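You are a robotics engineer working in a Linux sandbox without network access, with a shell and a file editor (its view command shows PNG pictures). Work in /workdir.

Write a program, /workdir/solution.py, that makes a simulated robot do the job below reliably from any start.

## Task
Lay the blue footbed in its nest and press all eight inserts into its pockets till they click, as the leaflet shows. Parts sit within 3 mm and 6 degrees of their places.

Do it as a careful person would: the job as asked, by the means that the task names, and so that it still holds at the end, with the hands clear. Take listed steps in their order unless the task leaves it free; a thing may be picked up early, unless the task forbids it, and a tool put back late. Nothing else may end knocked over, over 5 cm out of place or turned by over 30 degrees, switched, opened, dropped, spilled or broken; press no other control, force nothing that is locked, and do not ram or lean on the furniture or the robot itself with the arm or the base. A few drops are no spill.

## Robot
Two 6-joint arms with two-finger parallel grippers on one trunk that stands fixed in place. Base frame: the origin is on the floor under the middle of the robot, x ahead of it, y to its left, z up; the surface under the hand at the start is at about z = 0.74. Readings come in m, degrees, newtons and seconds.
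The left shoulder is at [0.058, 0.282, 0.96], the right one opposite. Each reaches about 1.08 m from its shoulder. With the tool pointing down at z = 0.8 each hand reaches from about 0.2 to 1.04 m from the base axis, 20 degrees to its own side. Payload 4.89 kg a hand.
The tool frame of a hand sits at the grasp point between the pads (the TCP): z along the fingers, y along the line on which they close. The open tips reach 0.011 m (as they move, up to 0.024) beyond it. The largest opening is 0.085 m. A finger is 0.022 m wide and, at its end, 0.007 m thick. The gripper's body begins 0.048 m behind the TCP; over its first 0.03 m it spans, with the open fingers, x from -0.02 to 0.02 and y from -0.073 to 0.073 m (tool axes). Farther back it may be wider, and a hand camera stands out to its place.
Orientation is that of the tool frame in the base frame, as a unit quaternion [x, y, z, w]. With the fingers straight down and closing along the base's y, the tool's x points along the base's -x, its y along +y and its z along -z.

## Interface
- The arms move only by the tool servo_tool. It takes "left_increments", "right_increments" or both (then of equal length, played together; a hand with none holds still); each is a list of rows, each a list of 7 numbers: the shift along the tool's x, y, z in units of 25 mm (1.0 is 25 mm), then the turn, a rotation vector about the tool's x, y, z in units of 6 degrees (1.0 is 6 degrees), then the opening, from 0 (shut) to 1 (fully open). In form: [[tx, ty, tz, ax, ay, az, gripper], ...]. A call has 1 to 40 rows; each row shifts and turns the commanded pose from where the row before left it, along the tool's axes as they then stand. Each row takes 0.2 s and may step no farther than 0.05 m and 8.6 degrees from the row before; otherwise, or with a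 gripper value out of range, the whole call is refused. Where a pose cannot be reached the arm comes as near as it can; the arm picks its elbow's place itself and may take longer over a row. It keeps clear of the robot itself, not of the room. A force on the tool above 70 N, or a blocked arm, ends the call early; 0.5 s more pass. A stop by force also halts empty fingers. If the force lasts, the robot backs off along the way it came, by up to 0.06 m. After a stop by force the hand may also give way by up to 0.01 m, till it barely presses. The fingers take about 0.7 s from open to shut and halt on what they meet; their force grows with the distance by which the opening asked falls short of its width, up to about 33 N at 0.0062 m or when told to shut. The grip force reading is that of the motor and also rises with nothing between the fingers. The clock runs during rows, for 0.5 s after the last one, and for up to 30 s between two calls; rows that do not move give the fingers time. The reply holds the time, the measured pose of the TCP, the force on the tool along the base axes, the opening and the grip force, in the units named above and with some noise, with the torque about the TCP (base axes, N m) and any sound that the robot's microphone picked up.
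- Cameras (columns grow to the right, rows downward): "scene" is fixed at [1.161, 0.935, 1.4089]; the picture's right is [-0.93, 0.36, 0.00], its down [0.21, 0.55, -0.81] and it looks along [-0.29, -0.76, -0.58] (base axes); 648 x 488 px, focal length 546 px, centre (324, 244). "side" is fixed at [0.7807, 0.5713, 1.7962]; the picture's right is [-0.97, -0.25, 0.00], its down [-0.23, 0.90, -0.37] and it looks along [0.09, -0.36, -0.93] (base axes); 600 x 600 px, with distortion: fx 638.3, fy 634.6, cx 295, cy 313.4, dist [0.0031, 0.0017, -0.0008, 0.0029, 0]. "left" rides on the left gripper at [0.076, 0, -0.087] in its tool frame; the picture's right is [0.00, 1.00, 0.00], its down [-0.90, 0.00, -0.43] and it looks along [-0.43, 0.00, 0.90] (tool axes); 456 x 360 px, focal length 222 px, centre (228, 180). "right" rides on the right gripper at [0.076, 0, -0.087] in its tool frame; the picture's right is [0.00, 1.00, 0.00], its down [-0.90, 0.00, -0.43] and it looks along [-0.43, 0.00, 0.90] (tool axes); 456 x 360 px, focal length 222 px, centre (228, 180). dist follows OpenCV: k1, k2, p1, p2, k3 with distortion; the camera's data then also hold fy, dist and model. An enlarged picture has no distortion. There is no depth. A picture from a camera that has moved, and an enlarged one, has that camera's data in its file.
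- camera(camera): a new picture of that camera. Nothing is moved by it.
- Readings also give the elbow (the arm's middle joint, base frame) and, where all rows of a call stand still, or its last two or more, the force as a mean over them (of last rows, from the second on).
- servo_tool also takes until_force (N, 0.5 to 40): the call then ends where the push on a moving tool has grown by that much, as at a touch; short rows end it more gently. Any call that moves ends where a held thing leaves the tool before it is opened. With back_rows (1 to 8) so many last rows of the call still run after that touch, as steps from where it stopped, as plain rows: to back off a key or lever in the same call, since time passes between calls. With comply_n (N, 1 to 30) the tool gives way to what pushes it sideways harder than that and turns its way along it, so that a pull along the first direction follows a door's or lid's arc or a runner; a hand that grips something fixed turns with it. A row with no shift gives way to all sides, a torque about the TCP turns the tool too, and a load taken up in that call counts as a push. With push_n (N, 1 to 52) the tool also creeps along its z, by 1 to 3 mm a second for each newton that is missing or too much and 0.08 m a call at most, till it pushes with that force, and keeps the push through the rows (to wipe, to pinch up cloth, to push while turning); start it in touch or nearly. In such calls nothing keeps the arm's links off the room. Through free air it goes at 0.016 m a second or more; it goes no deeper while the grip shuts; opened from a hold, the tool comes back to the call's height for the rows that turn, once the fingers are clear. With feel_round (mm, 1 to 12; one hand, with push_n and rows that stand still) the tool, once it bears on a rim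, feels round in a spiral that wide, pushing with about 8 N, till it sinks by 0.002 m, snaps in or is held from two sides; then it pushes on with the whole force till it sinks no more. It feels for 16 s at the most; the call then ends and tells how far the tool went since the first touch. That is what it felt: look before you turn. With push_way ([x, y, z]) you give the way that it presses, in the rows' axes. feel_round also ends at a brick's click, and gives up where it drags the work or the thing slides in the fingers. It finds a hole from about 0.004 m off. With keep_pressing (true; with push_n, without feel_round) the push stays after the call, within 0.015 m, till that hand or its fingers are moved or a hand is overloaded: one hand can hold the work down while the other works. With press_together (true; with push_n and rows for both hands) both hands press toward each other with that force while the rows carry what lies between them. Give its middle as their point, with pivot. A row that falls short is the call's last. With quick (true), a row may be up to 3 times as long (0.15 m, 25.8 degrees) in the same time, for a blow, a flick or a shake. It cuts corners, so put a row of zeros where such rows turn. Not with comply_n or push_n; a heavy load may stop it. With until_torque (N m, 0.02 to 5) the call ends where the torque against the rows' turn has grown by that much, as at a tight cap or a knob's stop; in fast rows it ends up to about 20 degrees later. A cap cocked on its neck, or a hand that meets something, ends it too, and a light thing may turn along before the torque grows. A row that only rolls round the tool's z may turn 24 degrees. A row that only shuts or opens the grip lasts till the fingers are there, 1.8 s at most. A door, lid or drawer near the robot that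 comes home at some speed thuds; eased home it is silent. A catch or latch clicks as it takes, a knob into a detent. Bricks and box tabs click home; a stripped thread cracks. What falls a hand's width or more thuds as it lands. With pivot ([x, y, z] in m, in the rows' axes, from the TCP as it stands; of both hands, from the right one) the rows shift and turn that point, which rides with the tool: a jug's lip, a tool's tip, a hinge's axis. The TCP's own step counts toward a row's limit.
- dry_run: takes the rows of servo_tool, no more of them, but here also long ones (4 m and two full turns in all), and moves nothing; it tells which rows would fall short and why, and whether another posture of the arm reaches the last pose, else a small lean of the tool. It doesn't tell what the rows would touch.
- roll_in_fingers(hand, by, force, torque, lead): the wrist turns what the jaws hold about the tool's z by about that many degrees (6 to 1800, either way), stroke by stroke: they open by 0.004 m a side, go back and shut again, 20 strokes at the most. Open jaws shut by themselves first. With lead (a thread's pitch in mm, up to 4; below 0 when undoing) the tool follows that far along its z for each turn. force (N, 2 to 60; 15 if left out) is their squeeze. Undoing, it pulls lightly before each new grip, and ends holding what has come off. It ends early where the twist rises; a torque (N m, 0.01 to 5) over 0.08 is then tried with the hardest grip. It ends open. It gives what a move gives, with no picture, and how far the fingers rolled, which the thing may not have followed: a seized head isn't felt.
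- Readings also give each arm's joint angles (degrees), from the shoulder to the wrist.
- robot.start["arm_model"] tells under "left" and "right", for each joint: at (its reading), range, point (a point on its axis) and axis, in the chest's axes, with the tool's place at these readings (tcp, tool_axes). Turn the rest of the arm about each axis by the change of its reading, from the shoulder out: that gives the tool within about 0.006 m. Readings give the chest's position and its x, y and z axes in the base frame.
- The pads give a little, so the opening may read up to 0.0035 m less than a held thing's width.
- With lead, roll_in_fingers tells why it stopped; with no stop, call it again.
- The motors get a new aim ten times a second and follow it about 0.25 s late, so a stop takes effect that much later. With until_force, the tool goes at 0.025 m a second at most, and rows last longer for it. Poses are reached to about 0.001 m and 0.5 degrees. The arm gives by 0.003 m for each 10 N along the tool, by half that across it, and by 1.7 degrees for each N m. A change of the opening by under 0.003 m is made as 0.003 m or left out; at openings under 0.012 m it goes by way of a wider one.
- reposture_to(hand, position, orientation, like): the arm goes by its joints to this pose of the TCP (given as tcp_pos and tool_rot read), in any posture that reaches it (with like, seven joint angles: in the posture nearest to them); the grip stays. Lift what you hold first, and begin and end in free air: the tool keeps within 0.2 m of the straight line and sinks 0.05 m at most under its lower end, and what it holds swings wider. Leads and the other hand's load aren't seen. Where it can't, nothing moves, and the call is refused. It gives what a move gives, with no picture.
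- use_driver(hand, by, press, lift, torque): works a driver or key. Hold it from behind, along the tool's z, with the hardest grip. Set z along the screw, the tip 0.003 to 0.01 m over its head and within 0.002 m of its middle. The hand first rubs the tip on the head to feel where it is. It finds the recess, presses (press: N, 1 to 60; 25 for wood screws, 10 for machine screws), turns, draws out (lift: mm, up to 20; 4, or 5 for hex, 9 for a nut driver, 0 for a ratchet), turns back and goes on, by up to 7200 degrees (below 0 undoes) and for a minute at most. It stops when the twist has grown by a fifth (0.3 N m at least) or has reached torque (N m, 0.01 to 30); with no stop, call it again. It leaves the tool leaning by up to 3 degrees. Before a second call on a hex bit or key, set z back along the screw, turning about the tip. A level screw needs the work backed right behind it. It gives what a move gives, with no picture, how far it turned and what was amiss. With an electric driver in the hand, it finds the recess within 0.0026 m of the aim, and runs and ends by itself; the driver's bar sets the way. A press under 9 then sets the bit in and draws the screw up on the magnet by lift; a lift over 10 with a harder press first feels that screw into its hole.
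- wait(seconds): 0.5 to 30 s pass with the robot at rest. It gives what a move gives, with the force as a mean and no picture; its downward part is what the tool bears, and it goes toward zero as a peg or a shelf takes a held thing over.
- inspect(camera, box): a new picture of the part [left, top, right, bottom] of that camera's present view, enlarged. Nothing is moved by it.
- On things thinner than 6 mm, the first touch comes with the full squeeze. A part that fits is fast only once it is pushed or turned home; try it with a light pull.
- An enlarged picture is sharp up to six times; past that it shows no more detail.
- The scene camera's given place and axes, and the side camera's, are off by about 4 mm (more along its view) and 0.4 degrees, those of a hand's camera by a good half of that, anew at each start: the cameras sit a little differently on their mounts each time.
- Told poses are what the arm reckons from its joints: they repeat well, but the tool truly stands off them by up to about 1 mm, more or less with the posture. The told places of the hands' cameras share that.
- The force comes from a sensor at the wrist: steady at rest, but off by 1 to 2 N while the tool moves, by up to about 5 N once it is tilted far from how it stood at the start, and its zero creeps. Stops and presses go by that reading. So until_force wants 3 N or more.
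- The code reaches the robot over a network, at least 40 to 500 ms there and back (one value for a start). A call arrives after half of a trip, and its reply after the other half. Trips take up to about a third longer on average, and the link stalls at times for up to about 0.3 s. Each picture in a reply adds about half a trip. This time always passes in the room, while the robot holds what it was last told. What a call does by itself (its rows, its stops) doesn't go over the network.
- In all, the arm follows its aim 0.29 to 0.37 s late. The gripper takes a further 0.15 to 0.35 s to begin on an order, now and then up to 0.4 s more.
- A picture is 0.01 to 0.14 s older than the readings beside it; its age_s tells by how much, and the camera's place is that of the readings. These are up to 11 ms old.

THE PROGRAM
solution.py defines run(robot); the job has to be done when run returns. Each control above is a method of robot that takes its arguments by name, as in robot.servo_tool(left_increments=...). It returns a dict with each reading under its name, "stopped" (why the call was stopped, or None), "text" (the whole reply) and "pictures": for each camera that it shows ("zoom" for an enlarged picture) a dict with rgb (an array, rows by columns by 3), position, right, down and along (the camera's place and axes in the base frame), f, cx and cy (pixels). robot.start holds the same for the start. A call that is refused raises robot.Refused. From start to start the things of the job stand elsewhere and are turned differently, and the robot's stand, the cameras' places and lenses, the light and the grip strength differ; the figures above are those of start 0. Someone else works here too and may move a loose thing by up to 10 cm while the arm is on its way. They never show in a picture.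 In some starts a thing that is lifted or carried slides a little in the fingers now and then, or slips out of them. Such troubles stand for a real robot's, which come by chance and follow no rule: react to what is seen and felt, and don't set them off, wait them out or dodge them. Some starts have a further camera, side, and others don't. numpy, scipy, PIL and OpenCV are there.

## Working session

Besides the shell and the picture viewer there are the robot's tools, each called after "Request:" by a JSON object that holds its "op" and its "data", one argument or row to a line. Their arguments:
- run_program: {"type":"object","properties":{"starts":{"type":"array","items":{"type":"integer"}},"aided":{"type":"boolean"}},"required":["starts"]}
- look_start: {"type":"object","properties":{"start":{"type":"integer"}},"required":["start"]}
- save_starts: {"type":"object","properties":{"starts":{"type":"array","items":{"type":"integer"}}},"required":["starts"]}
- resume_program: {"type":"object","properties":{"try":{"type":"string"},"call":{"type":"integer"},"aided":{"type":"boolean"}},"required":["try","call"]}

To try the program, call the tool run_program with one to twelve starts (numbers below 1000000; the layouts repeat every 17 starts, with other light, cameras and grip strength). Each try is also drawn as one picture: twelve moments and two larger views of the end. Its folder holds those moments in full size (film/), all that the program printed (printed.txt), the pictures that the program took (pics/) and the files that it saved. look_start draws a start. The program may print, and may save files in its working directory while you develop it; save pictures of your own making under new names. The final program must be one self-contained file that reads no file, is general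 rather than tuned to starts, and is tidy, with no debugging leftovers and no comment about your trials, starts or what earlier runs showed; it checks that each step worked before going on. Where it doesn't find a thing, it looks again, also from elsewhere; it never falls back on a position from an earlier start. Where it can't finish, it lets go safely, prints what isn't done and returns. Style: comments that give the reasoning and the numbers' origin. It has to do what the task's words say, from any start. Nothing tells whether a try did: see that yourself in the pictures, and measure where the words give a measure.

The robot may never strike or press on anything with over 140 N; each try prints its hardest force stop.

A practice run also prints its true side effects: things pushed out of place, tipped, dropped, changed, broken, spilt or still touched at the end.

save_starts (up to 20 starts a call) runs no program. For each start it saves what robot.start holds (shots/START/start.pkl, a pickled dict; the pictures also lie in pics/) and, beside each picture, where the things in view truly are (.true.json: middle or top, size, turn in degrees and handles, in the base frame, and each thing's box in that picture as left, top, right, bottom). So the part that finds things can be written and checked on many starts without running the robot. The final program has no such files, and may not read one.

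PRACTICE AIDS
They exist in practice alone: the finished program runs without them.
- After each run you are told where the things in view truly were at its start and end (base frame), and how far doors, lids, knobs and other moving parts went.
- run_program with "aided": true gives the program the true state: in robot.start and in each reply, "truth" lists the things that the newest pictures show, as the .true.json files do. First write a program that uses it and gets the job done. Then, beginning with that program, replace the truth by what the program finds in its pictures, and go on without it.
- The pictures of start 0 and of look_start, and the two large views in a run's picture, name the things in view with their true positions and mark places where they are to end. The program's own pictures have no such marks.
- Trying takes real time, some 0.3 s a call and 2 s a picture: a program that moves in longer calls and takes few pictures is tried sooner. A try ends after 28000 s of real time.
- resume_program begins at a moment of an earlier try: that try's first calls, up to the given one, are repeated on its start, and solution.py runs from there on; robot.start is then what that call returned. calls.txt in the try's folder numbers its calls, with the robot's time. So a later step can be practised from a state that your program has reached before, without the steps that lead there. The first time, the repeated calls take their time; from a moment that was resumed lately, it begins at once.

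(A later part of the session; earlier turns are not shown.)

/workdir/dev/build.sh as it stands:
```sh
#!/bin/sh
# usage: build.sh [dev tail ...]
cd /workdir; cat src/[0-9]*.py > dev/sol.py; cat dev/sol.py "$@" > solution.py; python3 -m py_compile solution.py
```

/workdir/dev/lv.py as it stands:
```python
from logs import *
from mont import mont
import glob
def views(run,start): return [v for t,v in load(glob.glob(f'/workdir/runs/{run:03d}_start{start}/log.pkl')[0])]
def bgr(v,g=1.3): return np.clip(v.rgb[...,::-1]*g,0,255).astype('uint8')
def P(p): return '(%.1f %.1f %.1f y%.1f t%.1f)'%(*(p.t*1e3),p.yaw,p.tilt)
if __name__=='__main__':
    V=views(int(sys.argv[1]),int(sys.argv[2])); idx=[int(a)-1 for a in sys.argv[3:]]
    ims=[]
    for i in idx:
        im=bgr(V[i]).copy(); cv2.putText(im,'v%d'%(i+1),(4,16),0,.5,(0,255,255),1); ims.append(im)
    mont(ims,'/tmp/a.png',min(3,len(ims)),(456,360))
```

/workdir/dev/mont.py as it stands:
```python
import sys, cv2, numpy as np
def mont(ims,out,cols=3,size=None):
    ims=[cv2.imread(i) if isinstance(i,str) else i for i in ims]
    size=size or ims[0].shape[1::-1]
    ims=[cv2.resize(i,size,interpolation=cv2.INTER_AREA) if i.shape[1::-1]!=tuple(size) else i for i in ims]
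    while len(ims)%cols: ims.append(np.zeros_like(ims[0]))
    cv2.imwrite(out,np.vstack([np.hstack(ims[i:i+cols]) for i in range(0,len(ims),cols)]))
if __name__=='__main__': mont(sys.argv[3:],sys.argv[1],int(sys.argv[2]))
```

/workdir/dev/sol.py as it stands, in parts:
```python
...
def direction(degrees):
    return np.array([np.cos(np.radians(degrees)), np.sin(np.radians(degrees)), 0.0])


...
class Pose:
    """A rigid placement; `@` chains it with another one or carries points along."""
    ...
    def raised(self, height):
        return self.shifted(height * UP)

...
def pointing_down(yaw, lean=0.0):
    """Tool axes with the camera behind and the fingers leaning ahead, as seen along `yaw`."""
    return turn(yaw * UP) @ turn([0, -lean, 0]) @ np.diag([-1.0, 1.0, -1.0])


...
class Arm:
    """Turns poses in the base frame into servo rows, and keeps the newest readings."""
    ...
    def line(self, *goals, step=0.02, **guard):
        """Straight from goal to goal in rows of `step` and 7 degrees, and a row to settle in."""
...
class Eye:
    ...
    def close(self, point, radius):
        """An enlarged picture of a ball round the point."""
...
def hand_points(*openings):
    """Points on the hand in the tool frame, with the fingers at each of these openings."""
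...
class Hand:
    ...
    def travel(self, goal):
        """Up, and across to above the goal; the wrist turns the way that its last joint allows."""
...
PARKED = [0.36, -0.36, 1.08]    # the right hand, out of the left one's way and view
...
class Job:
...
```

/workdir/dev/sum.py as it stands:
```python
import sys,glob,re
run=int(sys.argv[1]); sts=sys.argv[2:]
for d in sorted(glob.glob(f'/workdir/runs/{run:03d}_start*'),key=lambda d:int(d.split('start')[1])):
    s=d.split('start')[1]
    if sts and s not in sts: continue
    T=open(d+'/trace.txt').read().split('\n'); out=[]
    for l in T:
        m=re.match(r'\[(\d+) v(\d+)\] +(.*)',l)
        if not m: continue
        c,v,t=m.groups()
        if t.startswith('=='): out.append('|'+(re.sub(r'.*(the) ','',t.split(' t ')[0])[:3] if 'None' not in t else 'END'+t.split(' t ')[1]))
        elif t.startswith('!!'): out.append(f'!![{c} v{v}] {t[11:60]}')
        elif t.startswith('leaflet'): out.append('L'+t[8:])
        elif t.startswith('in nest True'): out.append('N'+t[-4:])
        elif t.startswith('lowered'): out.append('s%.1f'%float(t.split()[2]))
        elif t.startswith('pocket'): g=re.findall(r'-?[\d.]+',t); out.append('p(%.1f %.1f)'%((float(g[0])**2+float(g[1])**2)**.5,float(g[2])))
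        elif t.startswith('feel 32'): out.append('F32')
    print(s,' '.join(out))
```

Request:
{"op": "run_program", "data": {
  "starts": [8,16],
  "aided": true
}}

```text
start 8: the program ran to its end; ended at 635 s after 265 calls; force stops 0; side effects: none; picture: runs/015_start8/film.png
truly, at the start (base frame, m): footbed nest middle [0.843, 0.211, 0.751], turned -65.0 degrees; blue footbed middle [1.119, 0.366, 0.76], turned -63.0 degrees; heel ring middle [0.669, -0.03, 0.752], turned -136.0 degrees; arch rib middle [0.628, 0.16, 0.744], turned 120.0 degrees; arch rib middle [0.766, 0.082, 0.746], turned 112.0 degrees; green ball cushion middle [0.769, -0.134, 0.752], turned -128.0 degrees; yellow ball cushion middle [0.781, -0.022, 0.752], turned -142.0 degrees; purple toe cushion middle [0.719, -0.082, 0.752], turned -131.0 degrees; pink toe cushion middle [0.864, -0.05, 0.752], turned 80.0 degrees; heel plug middle [0.661, 0.023, 0.754], turned 128.0 degrees; yellow cloth middle [0.621, -0.237, 0.756], its own corners [[0.586, -0.209, 0.759], [0.526, -0.306, 0.741], [0.622, -0.171, 0.751], [0.695, -0.212, 0.745]], 23% lying open; cushion board middle [0.735, -0.036, 0.744], turned -136.0 degrees
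truly, at the end (base frame, m): footbed nest middle [0.843, 0.211, 0.751], turned -65.0 degrees; blue footbed middle [0.843, 0.211, 0.756], turned -66.0 degrees; heel ring middle [0.813, 0.305, 0.76], turned -111.0 degrees; arch rib middle [0.839, 0.249, 0.76], turned 113.0 degrees; arch rib middle [0.822, 0.241, 0.759], turned 114.0 degrees; green ball cushion middle [0.883, 0.18, 0.76], turned -66.0 degrees; yellow ball cushion middle [0.841, 0.157, 0.76], turned -66.0 degrees; purple toe cushion middle [0.906, 0.128, 0.76], turned -66.0 degrees; pink toe cushion middle [0.866, 0.11, 0.76], turned -65.0 degrees; heel plug middle [0.813, 0.305, 0.761], turned 157.0 degrees; cushion board middle [0.735, -0.037, 0.744], turned -136.0 degrees; yellow cloth middle [0.621, -0.237, 0.756], its own corners [[0.586, -0.209, 0.759], [0.526, -0.306, 0.741], [0.622, -0.171, 0.751], [0.695, -0.212, 0.745]], 23% lying open
[('arch rib', 0, [0.839, 0.249, 0.76]), ('arch rib', 180, [0.822, 0.241, 0.759])]
The footbed lies in its nest with all eight inserts clicked home.

start 16: the program ran to its end; ended at 577 s after 303 calls; force stops 0; side effects: none; picture: runs/015_start16/film.png
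truly, at the start (base frame, m): footbed nest middle [0.897, 0.234, 0.751], turned -47.0 degrees; blue footbed middle [1.103, 0.36, 0.76], turned -32.0 degrees; heel ring middle [0.888, -0.038, 0.744], turned 61.0 degrees; arch rib middle [0.737, 0.096, 0.746], turned -40.0 degrees; arch rib middle [0.618, 0.033, 0.751], turned 156.0 degrees; green ball cushion middle [0.767, -0.134, 0.752], turned -127.0 degrees; yellow ball cushion middle [0.764, -0.037, 0.752], turned -114.0 degrees; purple toe cushion middle [0.716, -0.083, 0.752], turned -130.0 degrees; pink toe cushion middle [0.827, -0.074, 0.752], turned -144.0 degrees; heel plug middle [0.741, 0.011, 0.754], turned 76.0 degrees; yellow cloth middle [0.621, -0.237, 0.756], its own corners [[0.586, -0.209, 0.759], [0.526, -0.306, 0.741], [0.622, -0.171, 0.751], [0.695, -0.212, 0.745]], 23% lying open; cushion board middle [0.73, -0.037, 0.744], turned -135.0 degrees
truly, at the end (base frame, m): footbed nest middle [0.897, 0.234, 0.751], turned -47.0 degrees; blue footbed middle [0.898, 0.234, 0.756], turned -47.0 degrees; heel ring middle [0.839, 0.313, 0.76], turned 88.0 degrees; arch rib middle [0.883, 0.269, 0.76], turned -48.0 degrees; arch rib middle [0.869, 0.256, 0.76], turned 132.0 degrees; green ball cushion middle [0.946, 0.217, 0.76], turned -48.0 degrees; yellow ball cushion middle [0.914, 0.182, 0.76], turned -48.0 degrees; purple toe cushion middle [0.985, 0.176, 0.76], turned -48.0 degrees; pink toe cushion middle [0.953, 0.146, 0.76], turned -47.0 degrees; heel plug middle [0.839, 0.313, 0.761], turned 103.0 degrees; cushion board middle [0.73, -0.038, 0.744], turned -135.0 degrees; yellow cloth middle [0.621, -0.237, 0.756], its own corners [[0.586, -0.209, 0.759], [0.526, -0.306, 0.741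], [0.622, -0.171, 0.751], [0.695, -0.212, 0.745]], 23% lying open
To press in the yellow ball cushion: it slipped out of the fingers.
To press in the pink toe cushion: the move was cut short (stopped in row 5 (left hand): the held thing left the tool; the commanded pose is now the measured one).
To press in the pink toe cushion: the move was cut short (stopped in row 7 (left hand): the held thing left the tool; the commanded pose is now the measured one).
[('arch rib', 0, [0.883, 0.269, 0.76]), ('arch rib', 0, [0.869, 0.256, 0.76])]
The footbed lies in its nest with all eight inserts clicked home.
```

```bash
cd /workdir && python3 dev/sum.py 15; sed -n '/first arch/,/yellow ball/p' runs/015_start8/trace.txt | grep -v "jaws\|bed d\|feel 3\|feel 4" | cut -c1-170; grep -n "heard\|feel 18\|feel 32" runs/012_start8/trace.txt runs/012_start16/trace.txt | cut -c1-140 | head -40
```

```text
8 |nes L0.81 L0.86 |foo s0.7 |foo s0.9 |foo N0.83 |hee s-0.6 p(0.3 1.2) |hee s-0.4 p(0.2 1.0) |fir s0.2 p(0.3 1.0) |sec s-0.3 |sec s0.3 p(0.4 0.4) F32 |yel s1.5 p(0.3 1.4) |gre s1.8 p(0.2 1.4) |pin s0.0 p(0.1 1.2) |pur s-0.4 p(0.5 1.5) |foo N0.83 |END627.9
16 |nes L0.84 L0.82 |foo s2.9 |foo s0.6 |foo N0.92 |hee s-0.5 p(0.3 1.1) |hee s4.5 p(0.5 1.0) |fir s0.1 |fir s1.7 p(0.2 0.9) |sec s0.5 p(0.2 1.0) |yel !![181 v54] it slipped out of the fingers |foo N0.88 |yel p(0.4 1.0) |gre s0.2 p(0.5 1.1) |pin !![228 v69] the move was cut short (stopped in row 5 (left ha |foo N0.93 |pin !![245 v75] the move was cut short (stopped in row 7 (left ha |foo N0.92 |pin s0.2 p(0.3 1.1) |pur s-0.4 p(0.2 1.1) |foo N0.93 |END571.3
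[101 v31] == press in the first arch rib t 251.3
[106 v34]  exact white (627.5 160.2 748.3 y119.8 t3.4) 0.83
[106 v34]  exact white (628.6 161.0 749.2 y119.8 t9.1) 0.60
[106 v34]  levelled d(-0.04 0.04 0.29 | -2.1 2.6 0.0) 0.80
[106 v34]  plan 12 ('cost 2.5 w 55.8 bite 4.5', 'take', '(627.4 160.2 764.4 y29.8 t0.0)', 'goal', '(838.5 248.3 768.6 y114.1 t0.0)')
[107 v34]   astray d(0.86 0.50 -1.42 | -0.0 0.1 0.3)
[112 v35]  took d(0.69 0.44 -0.04 | -0.0 0.0 0.1) 0.72 F[0.4, 0.0, 0.0] op 54.4 gf 16.8
[113 v35]   astray d(0.21 -1.39 0.76 | 0.1 0.0 -0.1)
[114 v36]  in hand d(-0.27 -0.06 0.04 | 0.0 -0.4 -0.3) [0.62 0.62 0.7  0.66 0.68 0.64 0.66 0.62] F[0.0, 0.1, 0.1] op 54.4 gf 17.7
[116 v36]   lowered short 0.21 pre [ 0.24 -0.62  0.41] goal (839.3 248.6 766.1 y114.1 t0.0)
[119 v37]  pocket True d(0.09 -0.28 0.98 | -1.6 0.4 179.8)
[122 v37]    text: heard: snap
[122 v37]   feel 18 True d(0.02 -0.29 12.20 | -0.2 0.2 -0.1) F[0.1, 0.2, 1.6] op 0.0 gf 30.9
[123 v37] == press in the second arch rib t 303.8
[130 v41]  exact white (726.4 292.8 753.6 y0.0 t0.0) 0.00
[130 v41]  exact white (726.4 292.8 753.6 y0.0 t0.0) 0.00
[135 v44]  exact white (767.8 82.4 747.7 y112.1 t22.7) 0.50
[135 v44]  exact white (766.9 82.3 749.4 y112.0 t2.3) 0.79
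[135 v44]  levelled d(-0.02 0.00 2.05 | -1.6 1.7 -0.2) 0.77
[135 v44]  plan 360 ('cost 10.5 w 55.0 bite 4.5', 'take', '(770.6 83.9 768.6 y21.8 t32.0)', 'goal', '(780.0 100.0 753.1 y111.8 t62.0)')
[135 v44]  plan 180 ('cost 11.7 w 55.0 bite 4.5', 'take', '(763.0 80.8 768.6 y21.8 t32.0)', 'goal', '(780.0 100.0 753.1 y111.8 t62.0)')
[135 v44] flipped <<run_path>.Plan object at 0x7fba9a972970>
[141 v45]  took d(-0.41 0.12 -0.02 | 0.0 -0.0 -0.1) 0.76 F[0.1, 1.7, 0.2] op 54.1 gf 24.0
[144 v45]   lowered short -0.33 pre [ 0.08 -0.12 -0.13] goal (780.0 100.0 752.1 y111.8 t62.0)
[146 v45] == press in the second arch rib t 367.3
[151 v48]  exact white (778.8 99.3 748.1 y111.7 t2.3) 0.89
[151 v48]  exact white (777.5 98.6 748.6 y111.9 t7.5) 0.56
[151 v48]  levelled d(0.01 -0.01 0.50 | -1.0 2.0 -0.0) 0.86
[151 v48]  plan 12 ('cost 2.8 w 55.8 bite 4.5', 'take', '(778.8 99.3 764.4 y21.7 t0.0)', 'goal', '(821.8 240.6 768.6 y114.0 t0.0)')
[157 v49]  took d(0.33 0.23 -0.03 | -0.0 0.0 -0.1) 0.72 F[0.3, 0.6, -0.4] op 54.4 gf 17.3
[159 v50]  in hand d(-0.07 -0.05 0.01 | 0.0 -0.5 -0.5) [0.75 0.75 0.8  0.8  0.78 0.78 0.76 0.76] F[0.3, -0.6, -0.3] op 54.4 gf 16.9
[161 v50]   lowered short 0.30 pre [-0.68 -0.34  0.6 ] goal (822.0 240.8 767.5 y114.0 t0.0)
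[164 v51]  pocket True d(0.34 0.18 0.44 | 2.1 0.9 -179.7)
[167 v51]   feel 18 True d(0.28 -0.19 12.00 | 0.0 -0.2 0.1) F[0.1, 0.0, 2.0] op 0.0 gf 30.1
[169 v51] == press in the yellow ball cushion t 425.6
runs/012_start8/trace.txt:55:[116 v39]    text: heard: snap
runs/012_start8/trace.txt:56:[116 v39]   feel 18 True d(0.49 0.74 30.00 | -0.1 0.1 -0.2) F[0.1, 0.3, 1.6] op 24.0 gf 0.1
runs/012_start8/trace.txt:70:[138 v45]    text: heard: snap
runs/012_start8/trace.txt:71:[138 v45]   feel 18 True d(0.59 -0.36 30.30 | -0.2 -0.3 0.2) F[0.5, 0.0, 1.4] op 0.0 gf 30.9
runs/012_start8/trace.txt:95:[176 v55]    text: heard: snap
runs/012_start8/trace.txt:96:[176 v55]   feel 18 True d(0.68 -0.24 30.10 | 0.2 -0.2 -0.1) F[0.8, -0.2, 1.2] op 0.0 gf 30.0
runs/012_start8/trace.txt:111:[200 v62]    text: heard: snap
runs/012_start8/trace.txt:112:[200 v62]   feel 18 True d(0.75 -1.01 30.20 | 0.2 -0.1 -0.0) F[-0.2, 0.0, 1.3] op 0.0 gf 22.8
runs/012_start8/trace.txt:125:[222 v68]    text: heard: snap
runs/012_start8/trace.txt:126:[222 v68]   feel 18 True d(0.41 -0.42 30.10 | 0.0 0.0 0.1) F[0.3, 0.5, 0.4] op 0.0 gf 30.8
runs/012_start8/trace.txt:139:[244 v74]    text: heard: snap
runs/012_start8/trace.txt:140:[244 v74]   feel 18 True d(-0.01 -0.03 30.00 | -0.1 -0.3 0.0) F[0.8, 0.4, 1.4] op 0.0 gf 27.5
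runs/012_start8/trace.txt:153:[266 v80]    text: heard: snap
runs/012_start8/trace.txt:154:[266 v80]   feel 18 True d(0.54 -0.09 30.10 | -0.0 0.1 0.2) F[1.2, 0.7, 0.8] op 0.0 gf 30.4
runs/012_start8/trace.txt:167:[288 v86]    text: heard: snap
runs/012_start8/trace.txt:168:[288 v86]   feel 18 True d(0.25 -0.01 30.00 | -0.1 -0.1 0.0) F[1.0, 0.2, 1.3] op 0.0 gf 31.6
runs/012_start16/trace.txt:37:[82 v27]    text: heard: snap
runs/012_start16/trace.txt:38:[82 v27]   feel 18 True d(0.50 -0.87 30.50 | 0.0 0.0 -0.2) F[1.1, -1.1, 1.1] op 17.6 gf 2.3
runs/012_start16/trace.txt:52:[104 v33]    text: heard: snap
runs/012_start16/trace.txt:53:[104 v33]   feel 18 True d(0.10 -0.37 30.20 | -0.2 0.0 0.0) F[0.0, -0.3, -0.3] op 0.0 gf 21.1
runs/012_start16/trace.txt:77:[142 v43]    text: heard: snap
runs/012_start16/trace.txt:78:[142 v43]   feel 18 True d(-0.13 -0.13 30.20 | 0.1 0.0 -0.1) F[0.0, -0.8, 1.1] op 0.0 gf 21.6
runs/012_start16/trace.txt:100:[174 v52]    text: heard: snap
runs/012_start16/trace.txt:101:[174 v52]   feel 18 True d(0.50 0.42 30.30 | 0.4 0.2 0.3) F[0.3, -0.2, 0.9] op 0.0 gf 17.3
runs/012_start16/trace.txt:119:[206 v63]    text: heard: snap
runs/012_start16/trace.txt:120:[206 v63]   feel 18 True d(1.19 -0.11 30.30 | 0.1 0.2 0.1) F[-0.8, 0.3, 0.9] op 0.0 gf 17.1
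runs/012_start16/trace.txt:133:[228 v69]    text: heard: snap
runs/012_start16/trace.txt:134:[228 v69]   feel 18 True d(-0.13 -0.43 30.30 | -0.1 -0.1 0.0) F[0.1, 0.0, -0.1] op 0.0 gf 19.2
runs/012_start16/trace.txt:155:[265 v80]    text: heard: snap
runs/012_start16/trace.txt:156:[265 v80]   feel 18 True d(0.12 0.96 30.29 | 0.0 -0.1 -0.1) F[0.4, -0.3, 1.9] op 0.0 gf 17.2
runs/012_start16/trace.txt:169:[287 v86]    text: heard: snap
runs/012_start16/trace.txt:170:[287 v86]   feel 18 True d(0.58 0.15 30.25 | 0.1 0.2 0.2) F[0.3, 0.5, 2.3] op 0.0 gf 16.8
```

```bash
cd /workdir/dev && cat > t_side.py <<'E'
from lv import *
ims=[]
V=views(15,8)
for i in (33,34,35,47,48,49):
    v=V[i-1]; im=bgr(v,1.1); h,w=im.shape[:2]
    im=cv2.resize(im,None,fx=1.35,fy=1.35,interpolation=cv2.INTER_CUBIC); cv2.putText(im,'v%d f%d'%(i,v.f),(4,16),0,.5,(0,255,255),1); ims.append(im)
cv2.imwrite('/tmp/a.png',np.vstack([np.hstack(ims[:3]),np.hstack(ims[3:])]))
E
python3 t_side.py
```

```text
(no output)
```

View /tmp/a.png

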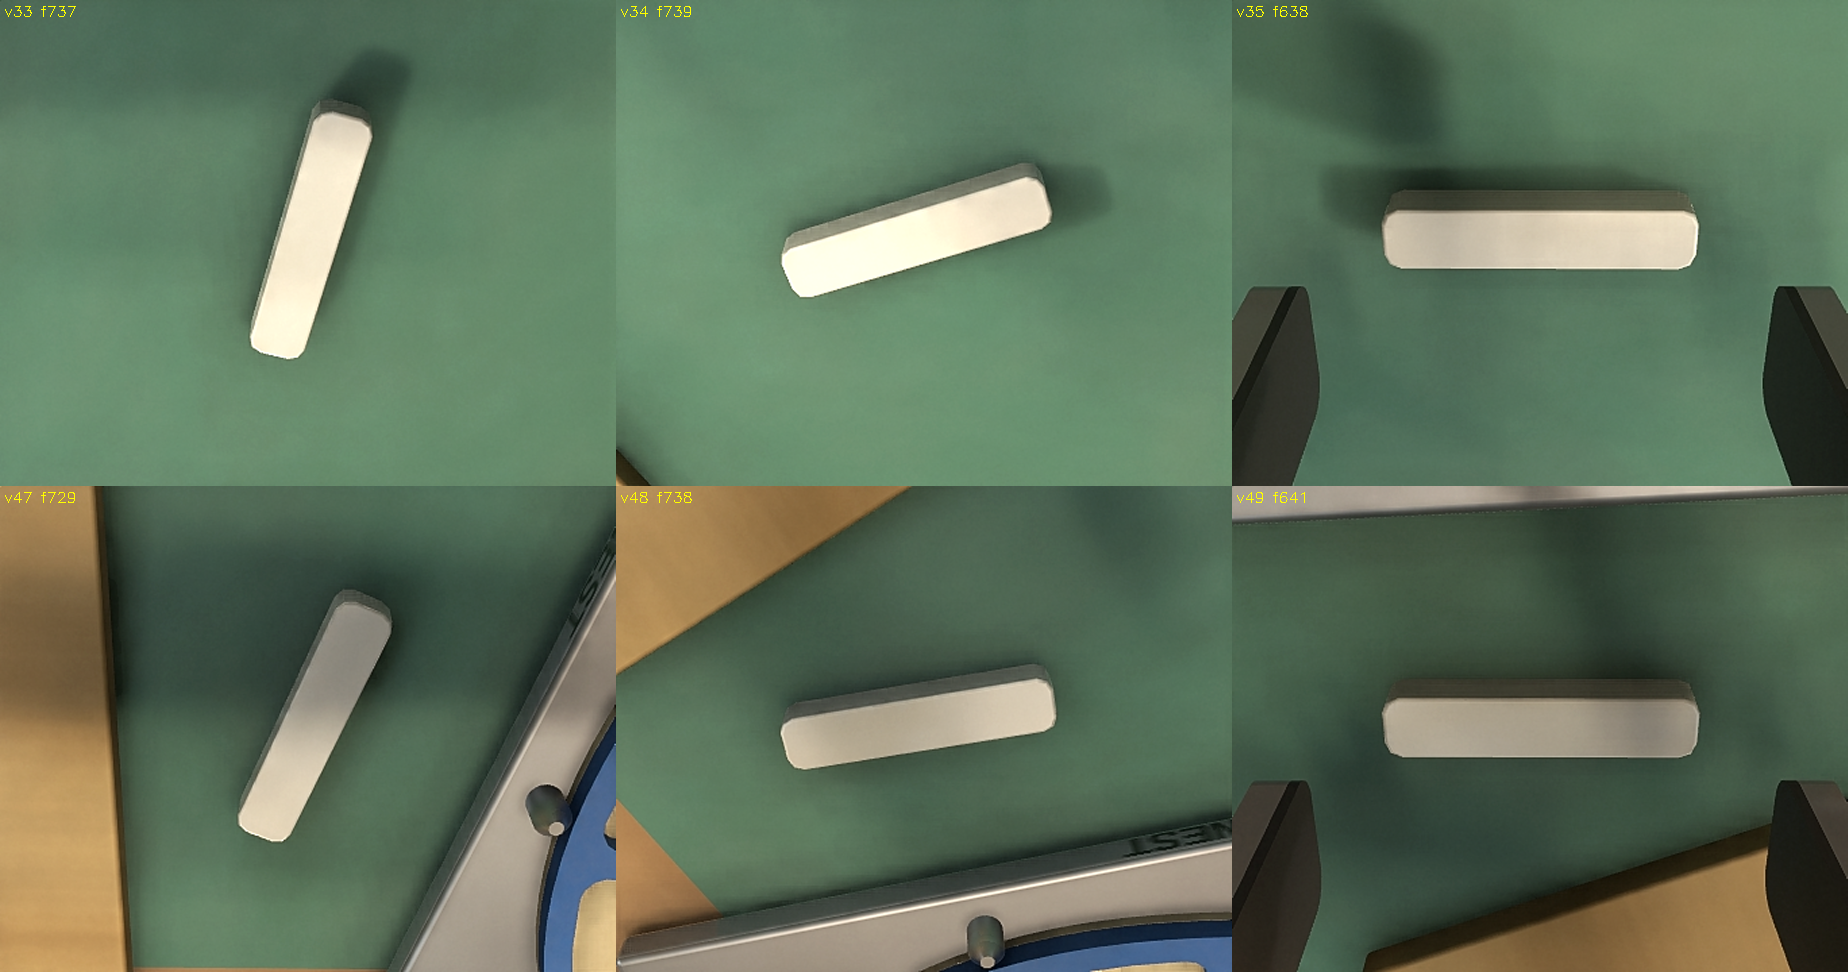

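```bash
cd /workdir/dev && cat > closeup.py <<'E'

def run(robot):
    right = Arm(robot, "right"); right.line(Pose(PARKED, right.pose.R), step=0.045)
    job=Job(robot); hand,eye,arm=job.hand,job.eye,job.arm
    c=np.array([.766,.082,.748]); ax=direction(112)
    n=0
    for yaw,lean,pt in ((22,0,c+.02*ax),(22,-25,c+.02*ax),(202,0,c+.02*ax),(202,-25,c+.02*ax),(112,25,c+.024*ax),(112,-20,c-.024*ax),(-68,-20,c+.024*ax)):
        R=pointing_down(yaw,lean); cam=Pose(R=R)@eye.in_tool
        pose=Pose(pt-0.135*cam.R[:,2]-cam.t,R)
        hand.travel(pose)
        arm.line(pose.raised(max(0,.757-(pose@hand_points(.085))[:,2].min())))
        v=eye.close(pt,.012); cv2.imwrite(f'c{n}.png',v.rgb[...,::-1]); n+=1
E
./build.sh dev/closeup.py
```

```text
(no output)
```

Request:
{"op": "run_program", "data": {
  "starts": [8],
  "aided": true
}}

```text
start 8: the program ran to its end; ended at 56 s after 23 calls; force stops 0; side effects: none; picture: runs/016_start8/film.png
truly, at the start (base frame, m): footbed nest middle [0.843, 0.211, 0.751], turned -65.0 degrees; blue footbed middle [1.119, 0.366, 0.76], turned -63.0 degrees; heel ring middle [0.669, -0.03, 0.752], turned -136.0 degrees; arch rib middle [0.628, 0.16, 0.744], turned 120.0 degrees; arch rib middle [0.766, 0.082, 0.746], turned 112.0 degrees; green ball cushion middle [0.769, -0.134, 0.752], turned -128.0 degrees; yellow ball cushion middle [0.781, -0.022, 0.752], turned -142.0 degrees; purple toe cushion middle [0.719, -0.082, 0.752], turned -131.0 degrees; pink toe cushion middle [0.864, -0.05, 0.752], turned 80.0 degrees; heel plug middle [0.661, 0.023, 0.754], turned 128.0 degrees; yellow cloth middle [0.621, -0.237, 0.756], its own corners [[0.586, -0.209, 0.759], [0.526, -0.306, 0.741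], [0.622, -0.171, 0.751], [0.695, -0.212, 0.745]], 23% lying open; cushion board middle [0.735, -0.036, 0.744], turned -136.0 degrees
truly, at the end (base frame, m): footbed nest middle [0.843, 0.211, 0.751], turned -65.0 degrees; blue footbed middle [1.119, 0.366, 0.76], turned -63.0 degrees; heel ring middle [0.669, -0.03, 0.752], turned -136.0 degrees; arch rib middle [0.628, 0.16, 0.744], turned 120.0 degrees; arch rib middle [0.766, 0.082, 0.746], turned 112.0 degrees; green ball cushion middle [0.769, -0.134, 0.752], turned -128.0 degrees; yellow ball cushion middle [0.781, -0.022, 0.752], turned -142.0 degrees; purple toe cushion middle [0.719, -0.082, 0.752], turned -131.0 degrees; pink toe cushion middle [0.864, -0.05, 0.752], turned 80.0 degrees; heel plug middle [0.661, 0.023, 0.754], turned 128.0 degrees; cushion board middle [0.735, -0.036, 0.744], turned -136.0 degrees; footbed leaflet middle [1.098, -0.023, 0.873], turned -135.0 degrees; yellow cloth middle [0.621, -0.237, 0.756], its own corners [[0.586, -0.209, 0.759], [0.526, -0.306, 0.741], [0.622, -0.171, 0.751], [0.695, -0.212, 0.745]], 23% lying open; bearing board middle [0.578, -0.069, 0.479], turned -135.0 degrees
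```

```bash
cd /workdir/runs/016_start8 && python3 -c "
import cv2,numpy as np
ims=[cv2.imread(f'c{i}.png') for i in range(7)]; ims=[np.clip(255*(i/255.)**.75,0,255).astype('uint8') for i in ims]; ims.append(0*ims[0])
cv2.imwrite('/tmp/a.png',np.vstack([np.hstack(ims[:4]),np.hstack(ims[4:])]))"
```

```text
(no output)
```

View /tmp/a.png

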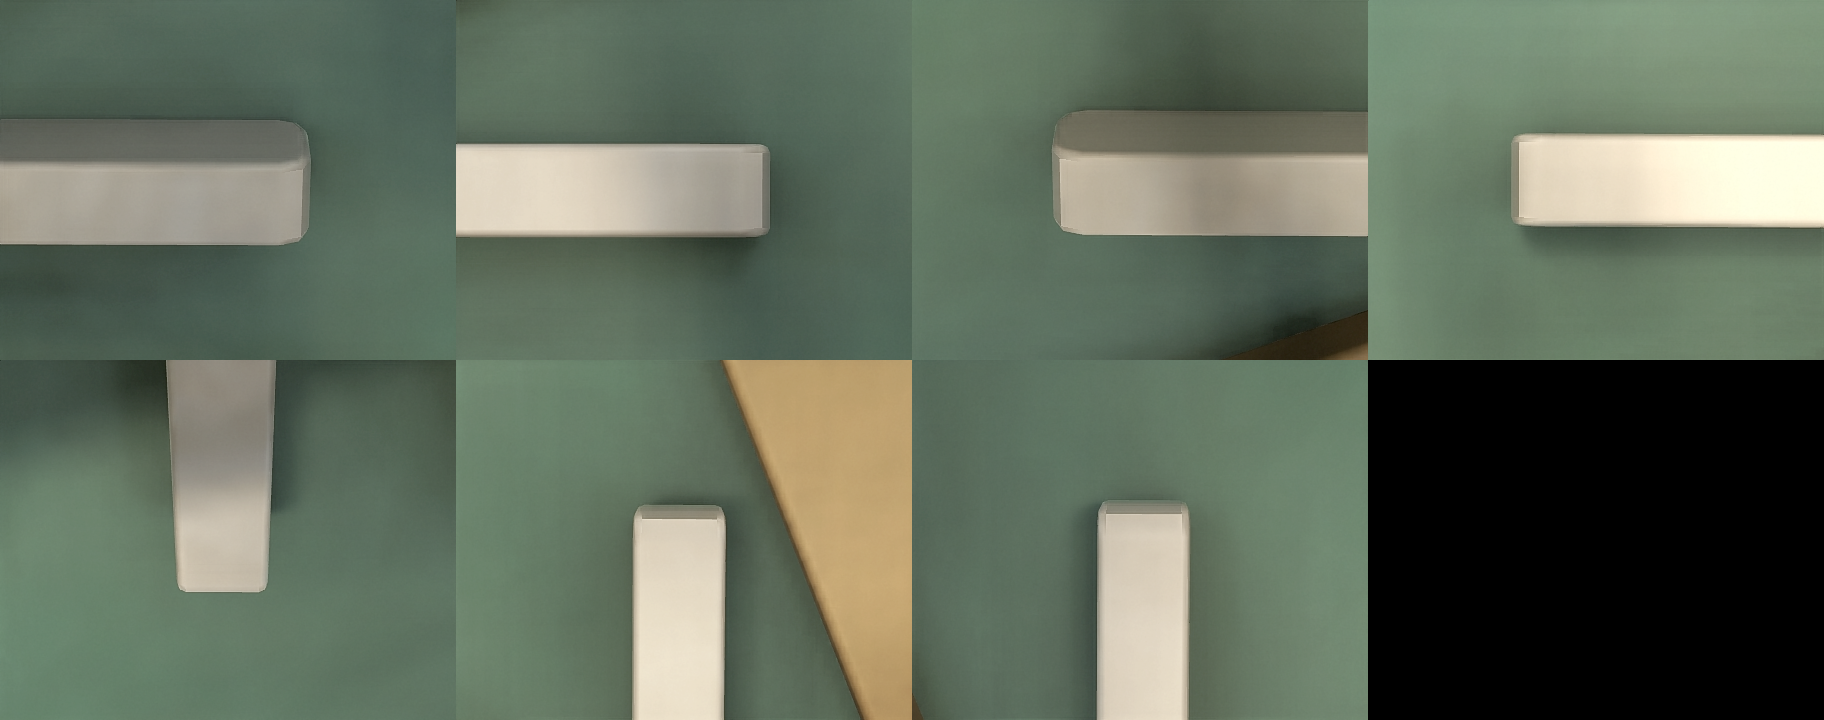

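```bash
cd /workdir && for r in 012_start8 012_start16 015_start16; do echo $r; grep -B2 "t62.0)')" runs/$r/trace.txt | cut -c1-170; done; sed -n '/yellow ball/,/green ball/p' runs/015_start16/trace.txt | cut -c1-150 | head -30; grep -c "heard: snap" runs/01[1-5]*/trace.txt | sed 's/runs.//; s/.trace.txt//' | tr '\n' ' '
```

```text
012_start8
[144 v48]  exact white (767.2 82.1 749.1 y112.3 t23.1) 0.50
[144 v48]  exact white (766.3 82.1 750.4 y112.2 t3.5) 0.74
[144 v48]  plan 240 ('cost 12.4 w 55.0 bite 4.5', 'take', '(769.4 82.9 767.7 y22.9 t28.8)', 'goal', '(760.0 160.0 753.3 y112.2 t62.0)')
012_start16
[110 v36]  exact white (737.6 97.0 751.7 y140.6 t5.2) 0.56
[110 v36]  exact white (736.6 95.8 751.7 y139.9 t2.7) 0.75
[110 v36]  plan 240 ('cost 10.4 w 55.0 bite 4.5', 'take', '(739.1 98.1 769.0 y50.6 t29.6)', 'goal', '(760.0 120.0 753.3 y139.9 t62.0)')
015_start16
[108 v35]  exact white (736.5 95.3 752.7 y139.9 t3.0) 0.69
[108 v35]  levelled d(0.06 0.10 -0.83 | -2.7 1.4 -0.1) 0.64
[108 v35]  plan 360 ('cost 10.6 w 55.0 bite 4.5', 'take', '(733.9 92.2 769.0 y49.8 t32.0)', 'goal', '(760.0 120.0 753.5 y139.8 t62.0)')
[108 v35]  plan 180 ('cost 10.6 w 55.0 bite 4.5', 'take', '(739.2 98.5 769.0 y49.8 t32.0)', 'goal', '(760.0 120.0 753.5 y139.8 t62.0)')
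[165 v49] == press in the yellow ball cushion t 330.1
[166 v49]   astray d(0.72 0.34 -1.84 | 0.1 -0.3 -0.2)
[171 v52]  exact yellow (764.5 -37.8 756.5 y-114.0 t0.3) 0.92
[171 v52]  levelled d(-0.01 -0.02 0.48 | 0.3 0.0 0.1) 0.91
[171 v52]  plan 6 ('cost 2.8 w 45.8 bite 4.5', 'take', '(764.5 -37.9 774.6 y156.1 t0.0)', 'goal', '(912.5 181.7 769.0 y-47.8 t0.0)')
[175 v53]   feel 4 False d(-0.89 -0.48 0.38 | 0.2 0.2 0.3) F[0.3, -0.7, 0.4] op 56.4 gf 0.0
[176 v53]   jaws 40.8 F[0.4, -0.2, 0.7] op 45.2 gf 10.3 d(-0.69 -0.48 0.28 | -0.1 -0.3 -0.2)
[177 v53]  took d(-0.21 0.03 -0.06 | -0.0 -0.0 -0.1) 0.85 F[0.3, -0.4, -1.2] op 45.2 gf 10.1
[179 v54]  in hand d(-0.25 -0.13 1.91 | 0.0 6.7 0.3) [0.38 0.37 0.57 0.4  0.49 0.42 0.48 0.41 0.9  0.94 0.9  0.89] F[0.6, -0.4, -1.0] op 45.2 gf 9.7
[179 v54]  bed d(0.91 -0.17 -0.00 | 0.0 0.0 0.0) 0.89
[181 v54]    text: stopped in row 8 (left hand): the held thing left the tool; the commanded pose is now the measured one
[181 v54]   feel 3.0 True d(-0.26 0.29 2.66 | -0.1 0.1 -0.1) F[0.3, 0.3, 1.3] op 40.8 gf 0.1
[181 v54] !! SETBACK it slipped out of the fingers
[181 v54] == lay the footbed in its nest t 357.2
[186 v56]  exact blue (898.4 233.9 760.7 y-47.7 t0.4) 0.86
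[186 v56]  levelled d(-0.05 0.07 0.31 | 0.1 -0.4 -0.1) 0.85
[186 v56]  in nest True d(-1.37 -0.47 -0.09 | -0.0 0.0 0.5) 0.88
[186 v56] == press in the yellow ball cushion t 364.6
[191 v59]  exact yellow (912.9 181.1 765.6 y-48.5 t0.7) 0.61
[191 v59]  levelled d(0.06 0.06 -0.59 | -0.4 -0.5 0.0) 0.60
[191 v59]  pocket True d(-0.39 -0.20 1.00 | 0.0 0.0 -0.7)
[194 v59]    text: heard: snap
[194 v59]   feel 18 True d(0.34 0.10 12.10 | -0.3 -0.5 -0.2) F[0.2, -0.5, 1.3] op 0.0 gf 20.3
[195 v59] == press in the green ball cushion t 386.7
011_start0:8 012_start1:8 012_start12:2 012_start16:8 012_start2:0 012_start3:0 012_start4:8 012_start5:8 012_start8:8 013_start12:0 013_start2:8 013_start3:0 013_start6:0 013_start7:9 013_start9:8 014_start10:8 014_start11:8 014_start12:8 014_start13:8 014_start14:8 014_start15:8 014_start3:8 014_start6:8 014_start7:8 015_start16:8 015_start8:7 
```

```bash
cd /workdir && grep -n "heard\|==\|SETB\|feel 18\|feel 32" runs/013_start7/trace.txt | cut -c1-150 | head -70; cat runs/01[1-5]*/trace.txt | grep "text:" | sed 's/.*text: //' | sed 's/row [0-9]*/row N/' | sort | uniq -c
```

```text
1:[1 v1] == find the nest t 0.0
13:[20 v9] == lay the footbed in its nest t 50.6
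24:[35 v12] == lay the footbed in its nest t 107.4
38:[53 v17] == lay the footbed in its nest t 147.9
42:[57 v19] == press in the heel ring t 154.8
64:[86 v27]    text: heard: snap
65:[86 v27]   feel 18 True d(0.05 -0.10 12.00 | -0.2 0.2 0.0) F[-0.2, 0.1, 0.4] op 23.9 gf 0.3
66:[87 v27] == press in the heel plug t 222.8
80:[108 v33]    text: heard: snap
81:[108 v33]   feel 18 True d(0.55 -0.20 12.00 | 0.1 0.0 -0.1) F[-0.1, -0.3, -0.1] op 0.0 gf 34.5
82:[109 v33] == press in the first arch rib t 268.5
98:[130 v39]    text: heard: snap
99:[130 v39]   feel 18 True d(0.29 0.06 12.00 | 0.1 -0.1 0.0) F[-0.5, -0.6, 0.4] op 0.0 gf 34.9
100:[131 v39] == press in the second arch rib t 317.4
115:[154 v46]    text: heard: snap
116:[154 v46]   feel 18 True d(0.66 0.10 12.10 | 0.2 -0.1 -0.0) F[0.7, -0.1, -0.6] op 0.0 gf 34.4
117:[155 v46] == press in the yellow ball cushion t 373.3
131:[176 v52]    text: heard: snap
132:[176 v52]   feel 18 True d(-0.06 0.22 11.90 | 0.1 0.1 0.3) F[0.1, -0.7, 0.6] op 0.0 gf 35.0
133:[177 v52] == press in the green ball cushion t 421.6
147:[198 v58]    text: heard: snap
148:[198 v58]   feel 18 True d(0.68 -0.53 12.00 | 0.0 -0.3 0.1) F[0.4, -0.4, 0.0] op 0.0 gf 28.3
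149:[199 v58] == press in the pink toe cushion t 471.0
164:[220 v64]    text: heard: snap
165:[220 v64]   feel 18 True d(0.44 0.25 12.00 | 0.0 0.0 0.1) F[-0.3, 0.0, 1.4] op 0.0 gf 35.0
166:[221 v64] == press in the purple toe cushion t 524.1
174:[232 v68] !! SETBACK the fingers closed on nothing
175:[232 v68] == lay the footbed in its nest t 549.2
184:[244 v71] !! SETBACK the move was cut short (stopped in row 1 (left hand): the held thing left the tool; the commanded pose is now the measured on
185:[244 v71] == lay the footbed in its nest t 575.8
198:[263 v76] == lay the footbed in its nest t 611.8
211:[281 v81] == lay the footbed in its nest t 646.0
215:[285 v83] == press in the purple toe cushion t 653.1
223:[298 v88] !! SETBACK the footbed is no longer where it was
224:[298 v88] == lay the footbed in its nest t 682.3
233:[313 v91]    text: heard: pop, pop, pop, pop, pop
235:[314 v91]    text: heard: snap, snap
237:[314 v91] !! SETBACK the move was cut short (stopped in row 4 (left hand): the held thing left the tool; the commanded pose is now the measured on
238:[314 v91] == lay the footbed in its nest t 720.2
243:[324 v94]    text: heard: pop
247:[325 v94] !! SETBACK the fingers closed on nothing
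248:[325 v94] == lay the footbed in its nest t 745.7
262:[344 v99] == lay the footbed in its nest t 786.8
275:[362 v104] == lay the footbed in its nest t 821.1
288:[380 v109] == lay the footbed in its nest t 855.1
292:[386 v112] !! SETBACK it is no longer where it was seen
293:[386 v112] == lay the footbed in its nest t 867.9
298:[396 v115]    text: heard: pop
301:[397 v115] !! SETBACK the move was cut short (stopped in row 4 (left hand): the held thing left the tool; the commanded pose is now the measured o
302:[397 v115] == lay the footbed in its nest t 892.1
310:[408 v118] !! SETBACK the fingers closed on nothing
311:[408 v118] == lay the footbed in its nest t 916.9
319:[421 v122] !! SETBACK its place in the fingers can't be made out
320:[421 v122] == lay the footbed in its nest t 944.9
329:[436 v125]    text: heard: pop
331:[437 v125]    text: heard: snap
333:[437 v125] !! SETBACK the move was cut short (stopped in row 4 (left hand): the held thing left the tool; the commanded pose is now the measured o
334:[437 v125] == lay the footbed in its nest t 983.6
      3 heard: pop
      1 heard: pop, pop, pop, pop, pop
    161 heard: snap
      1 heard: snap, snap
     18 stopped in row N (left hand): the held thing left the tool; the commanded pose is now the measured one
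```

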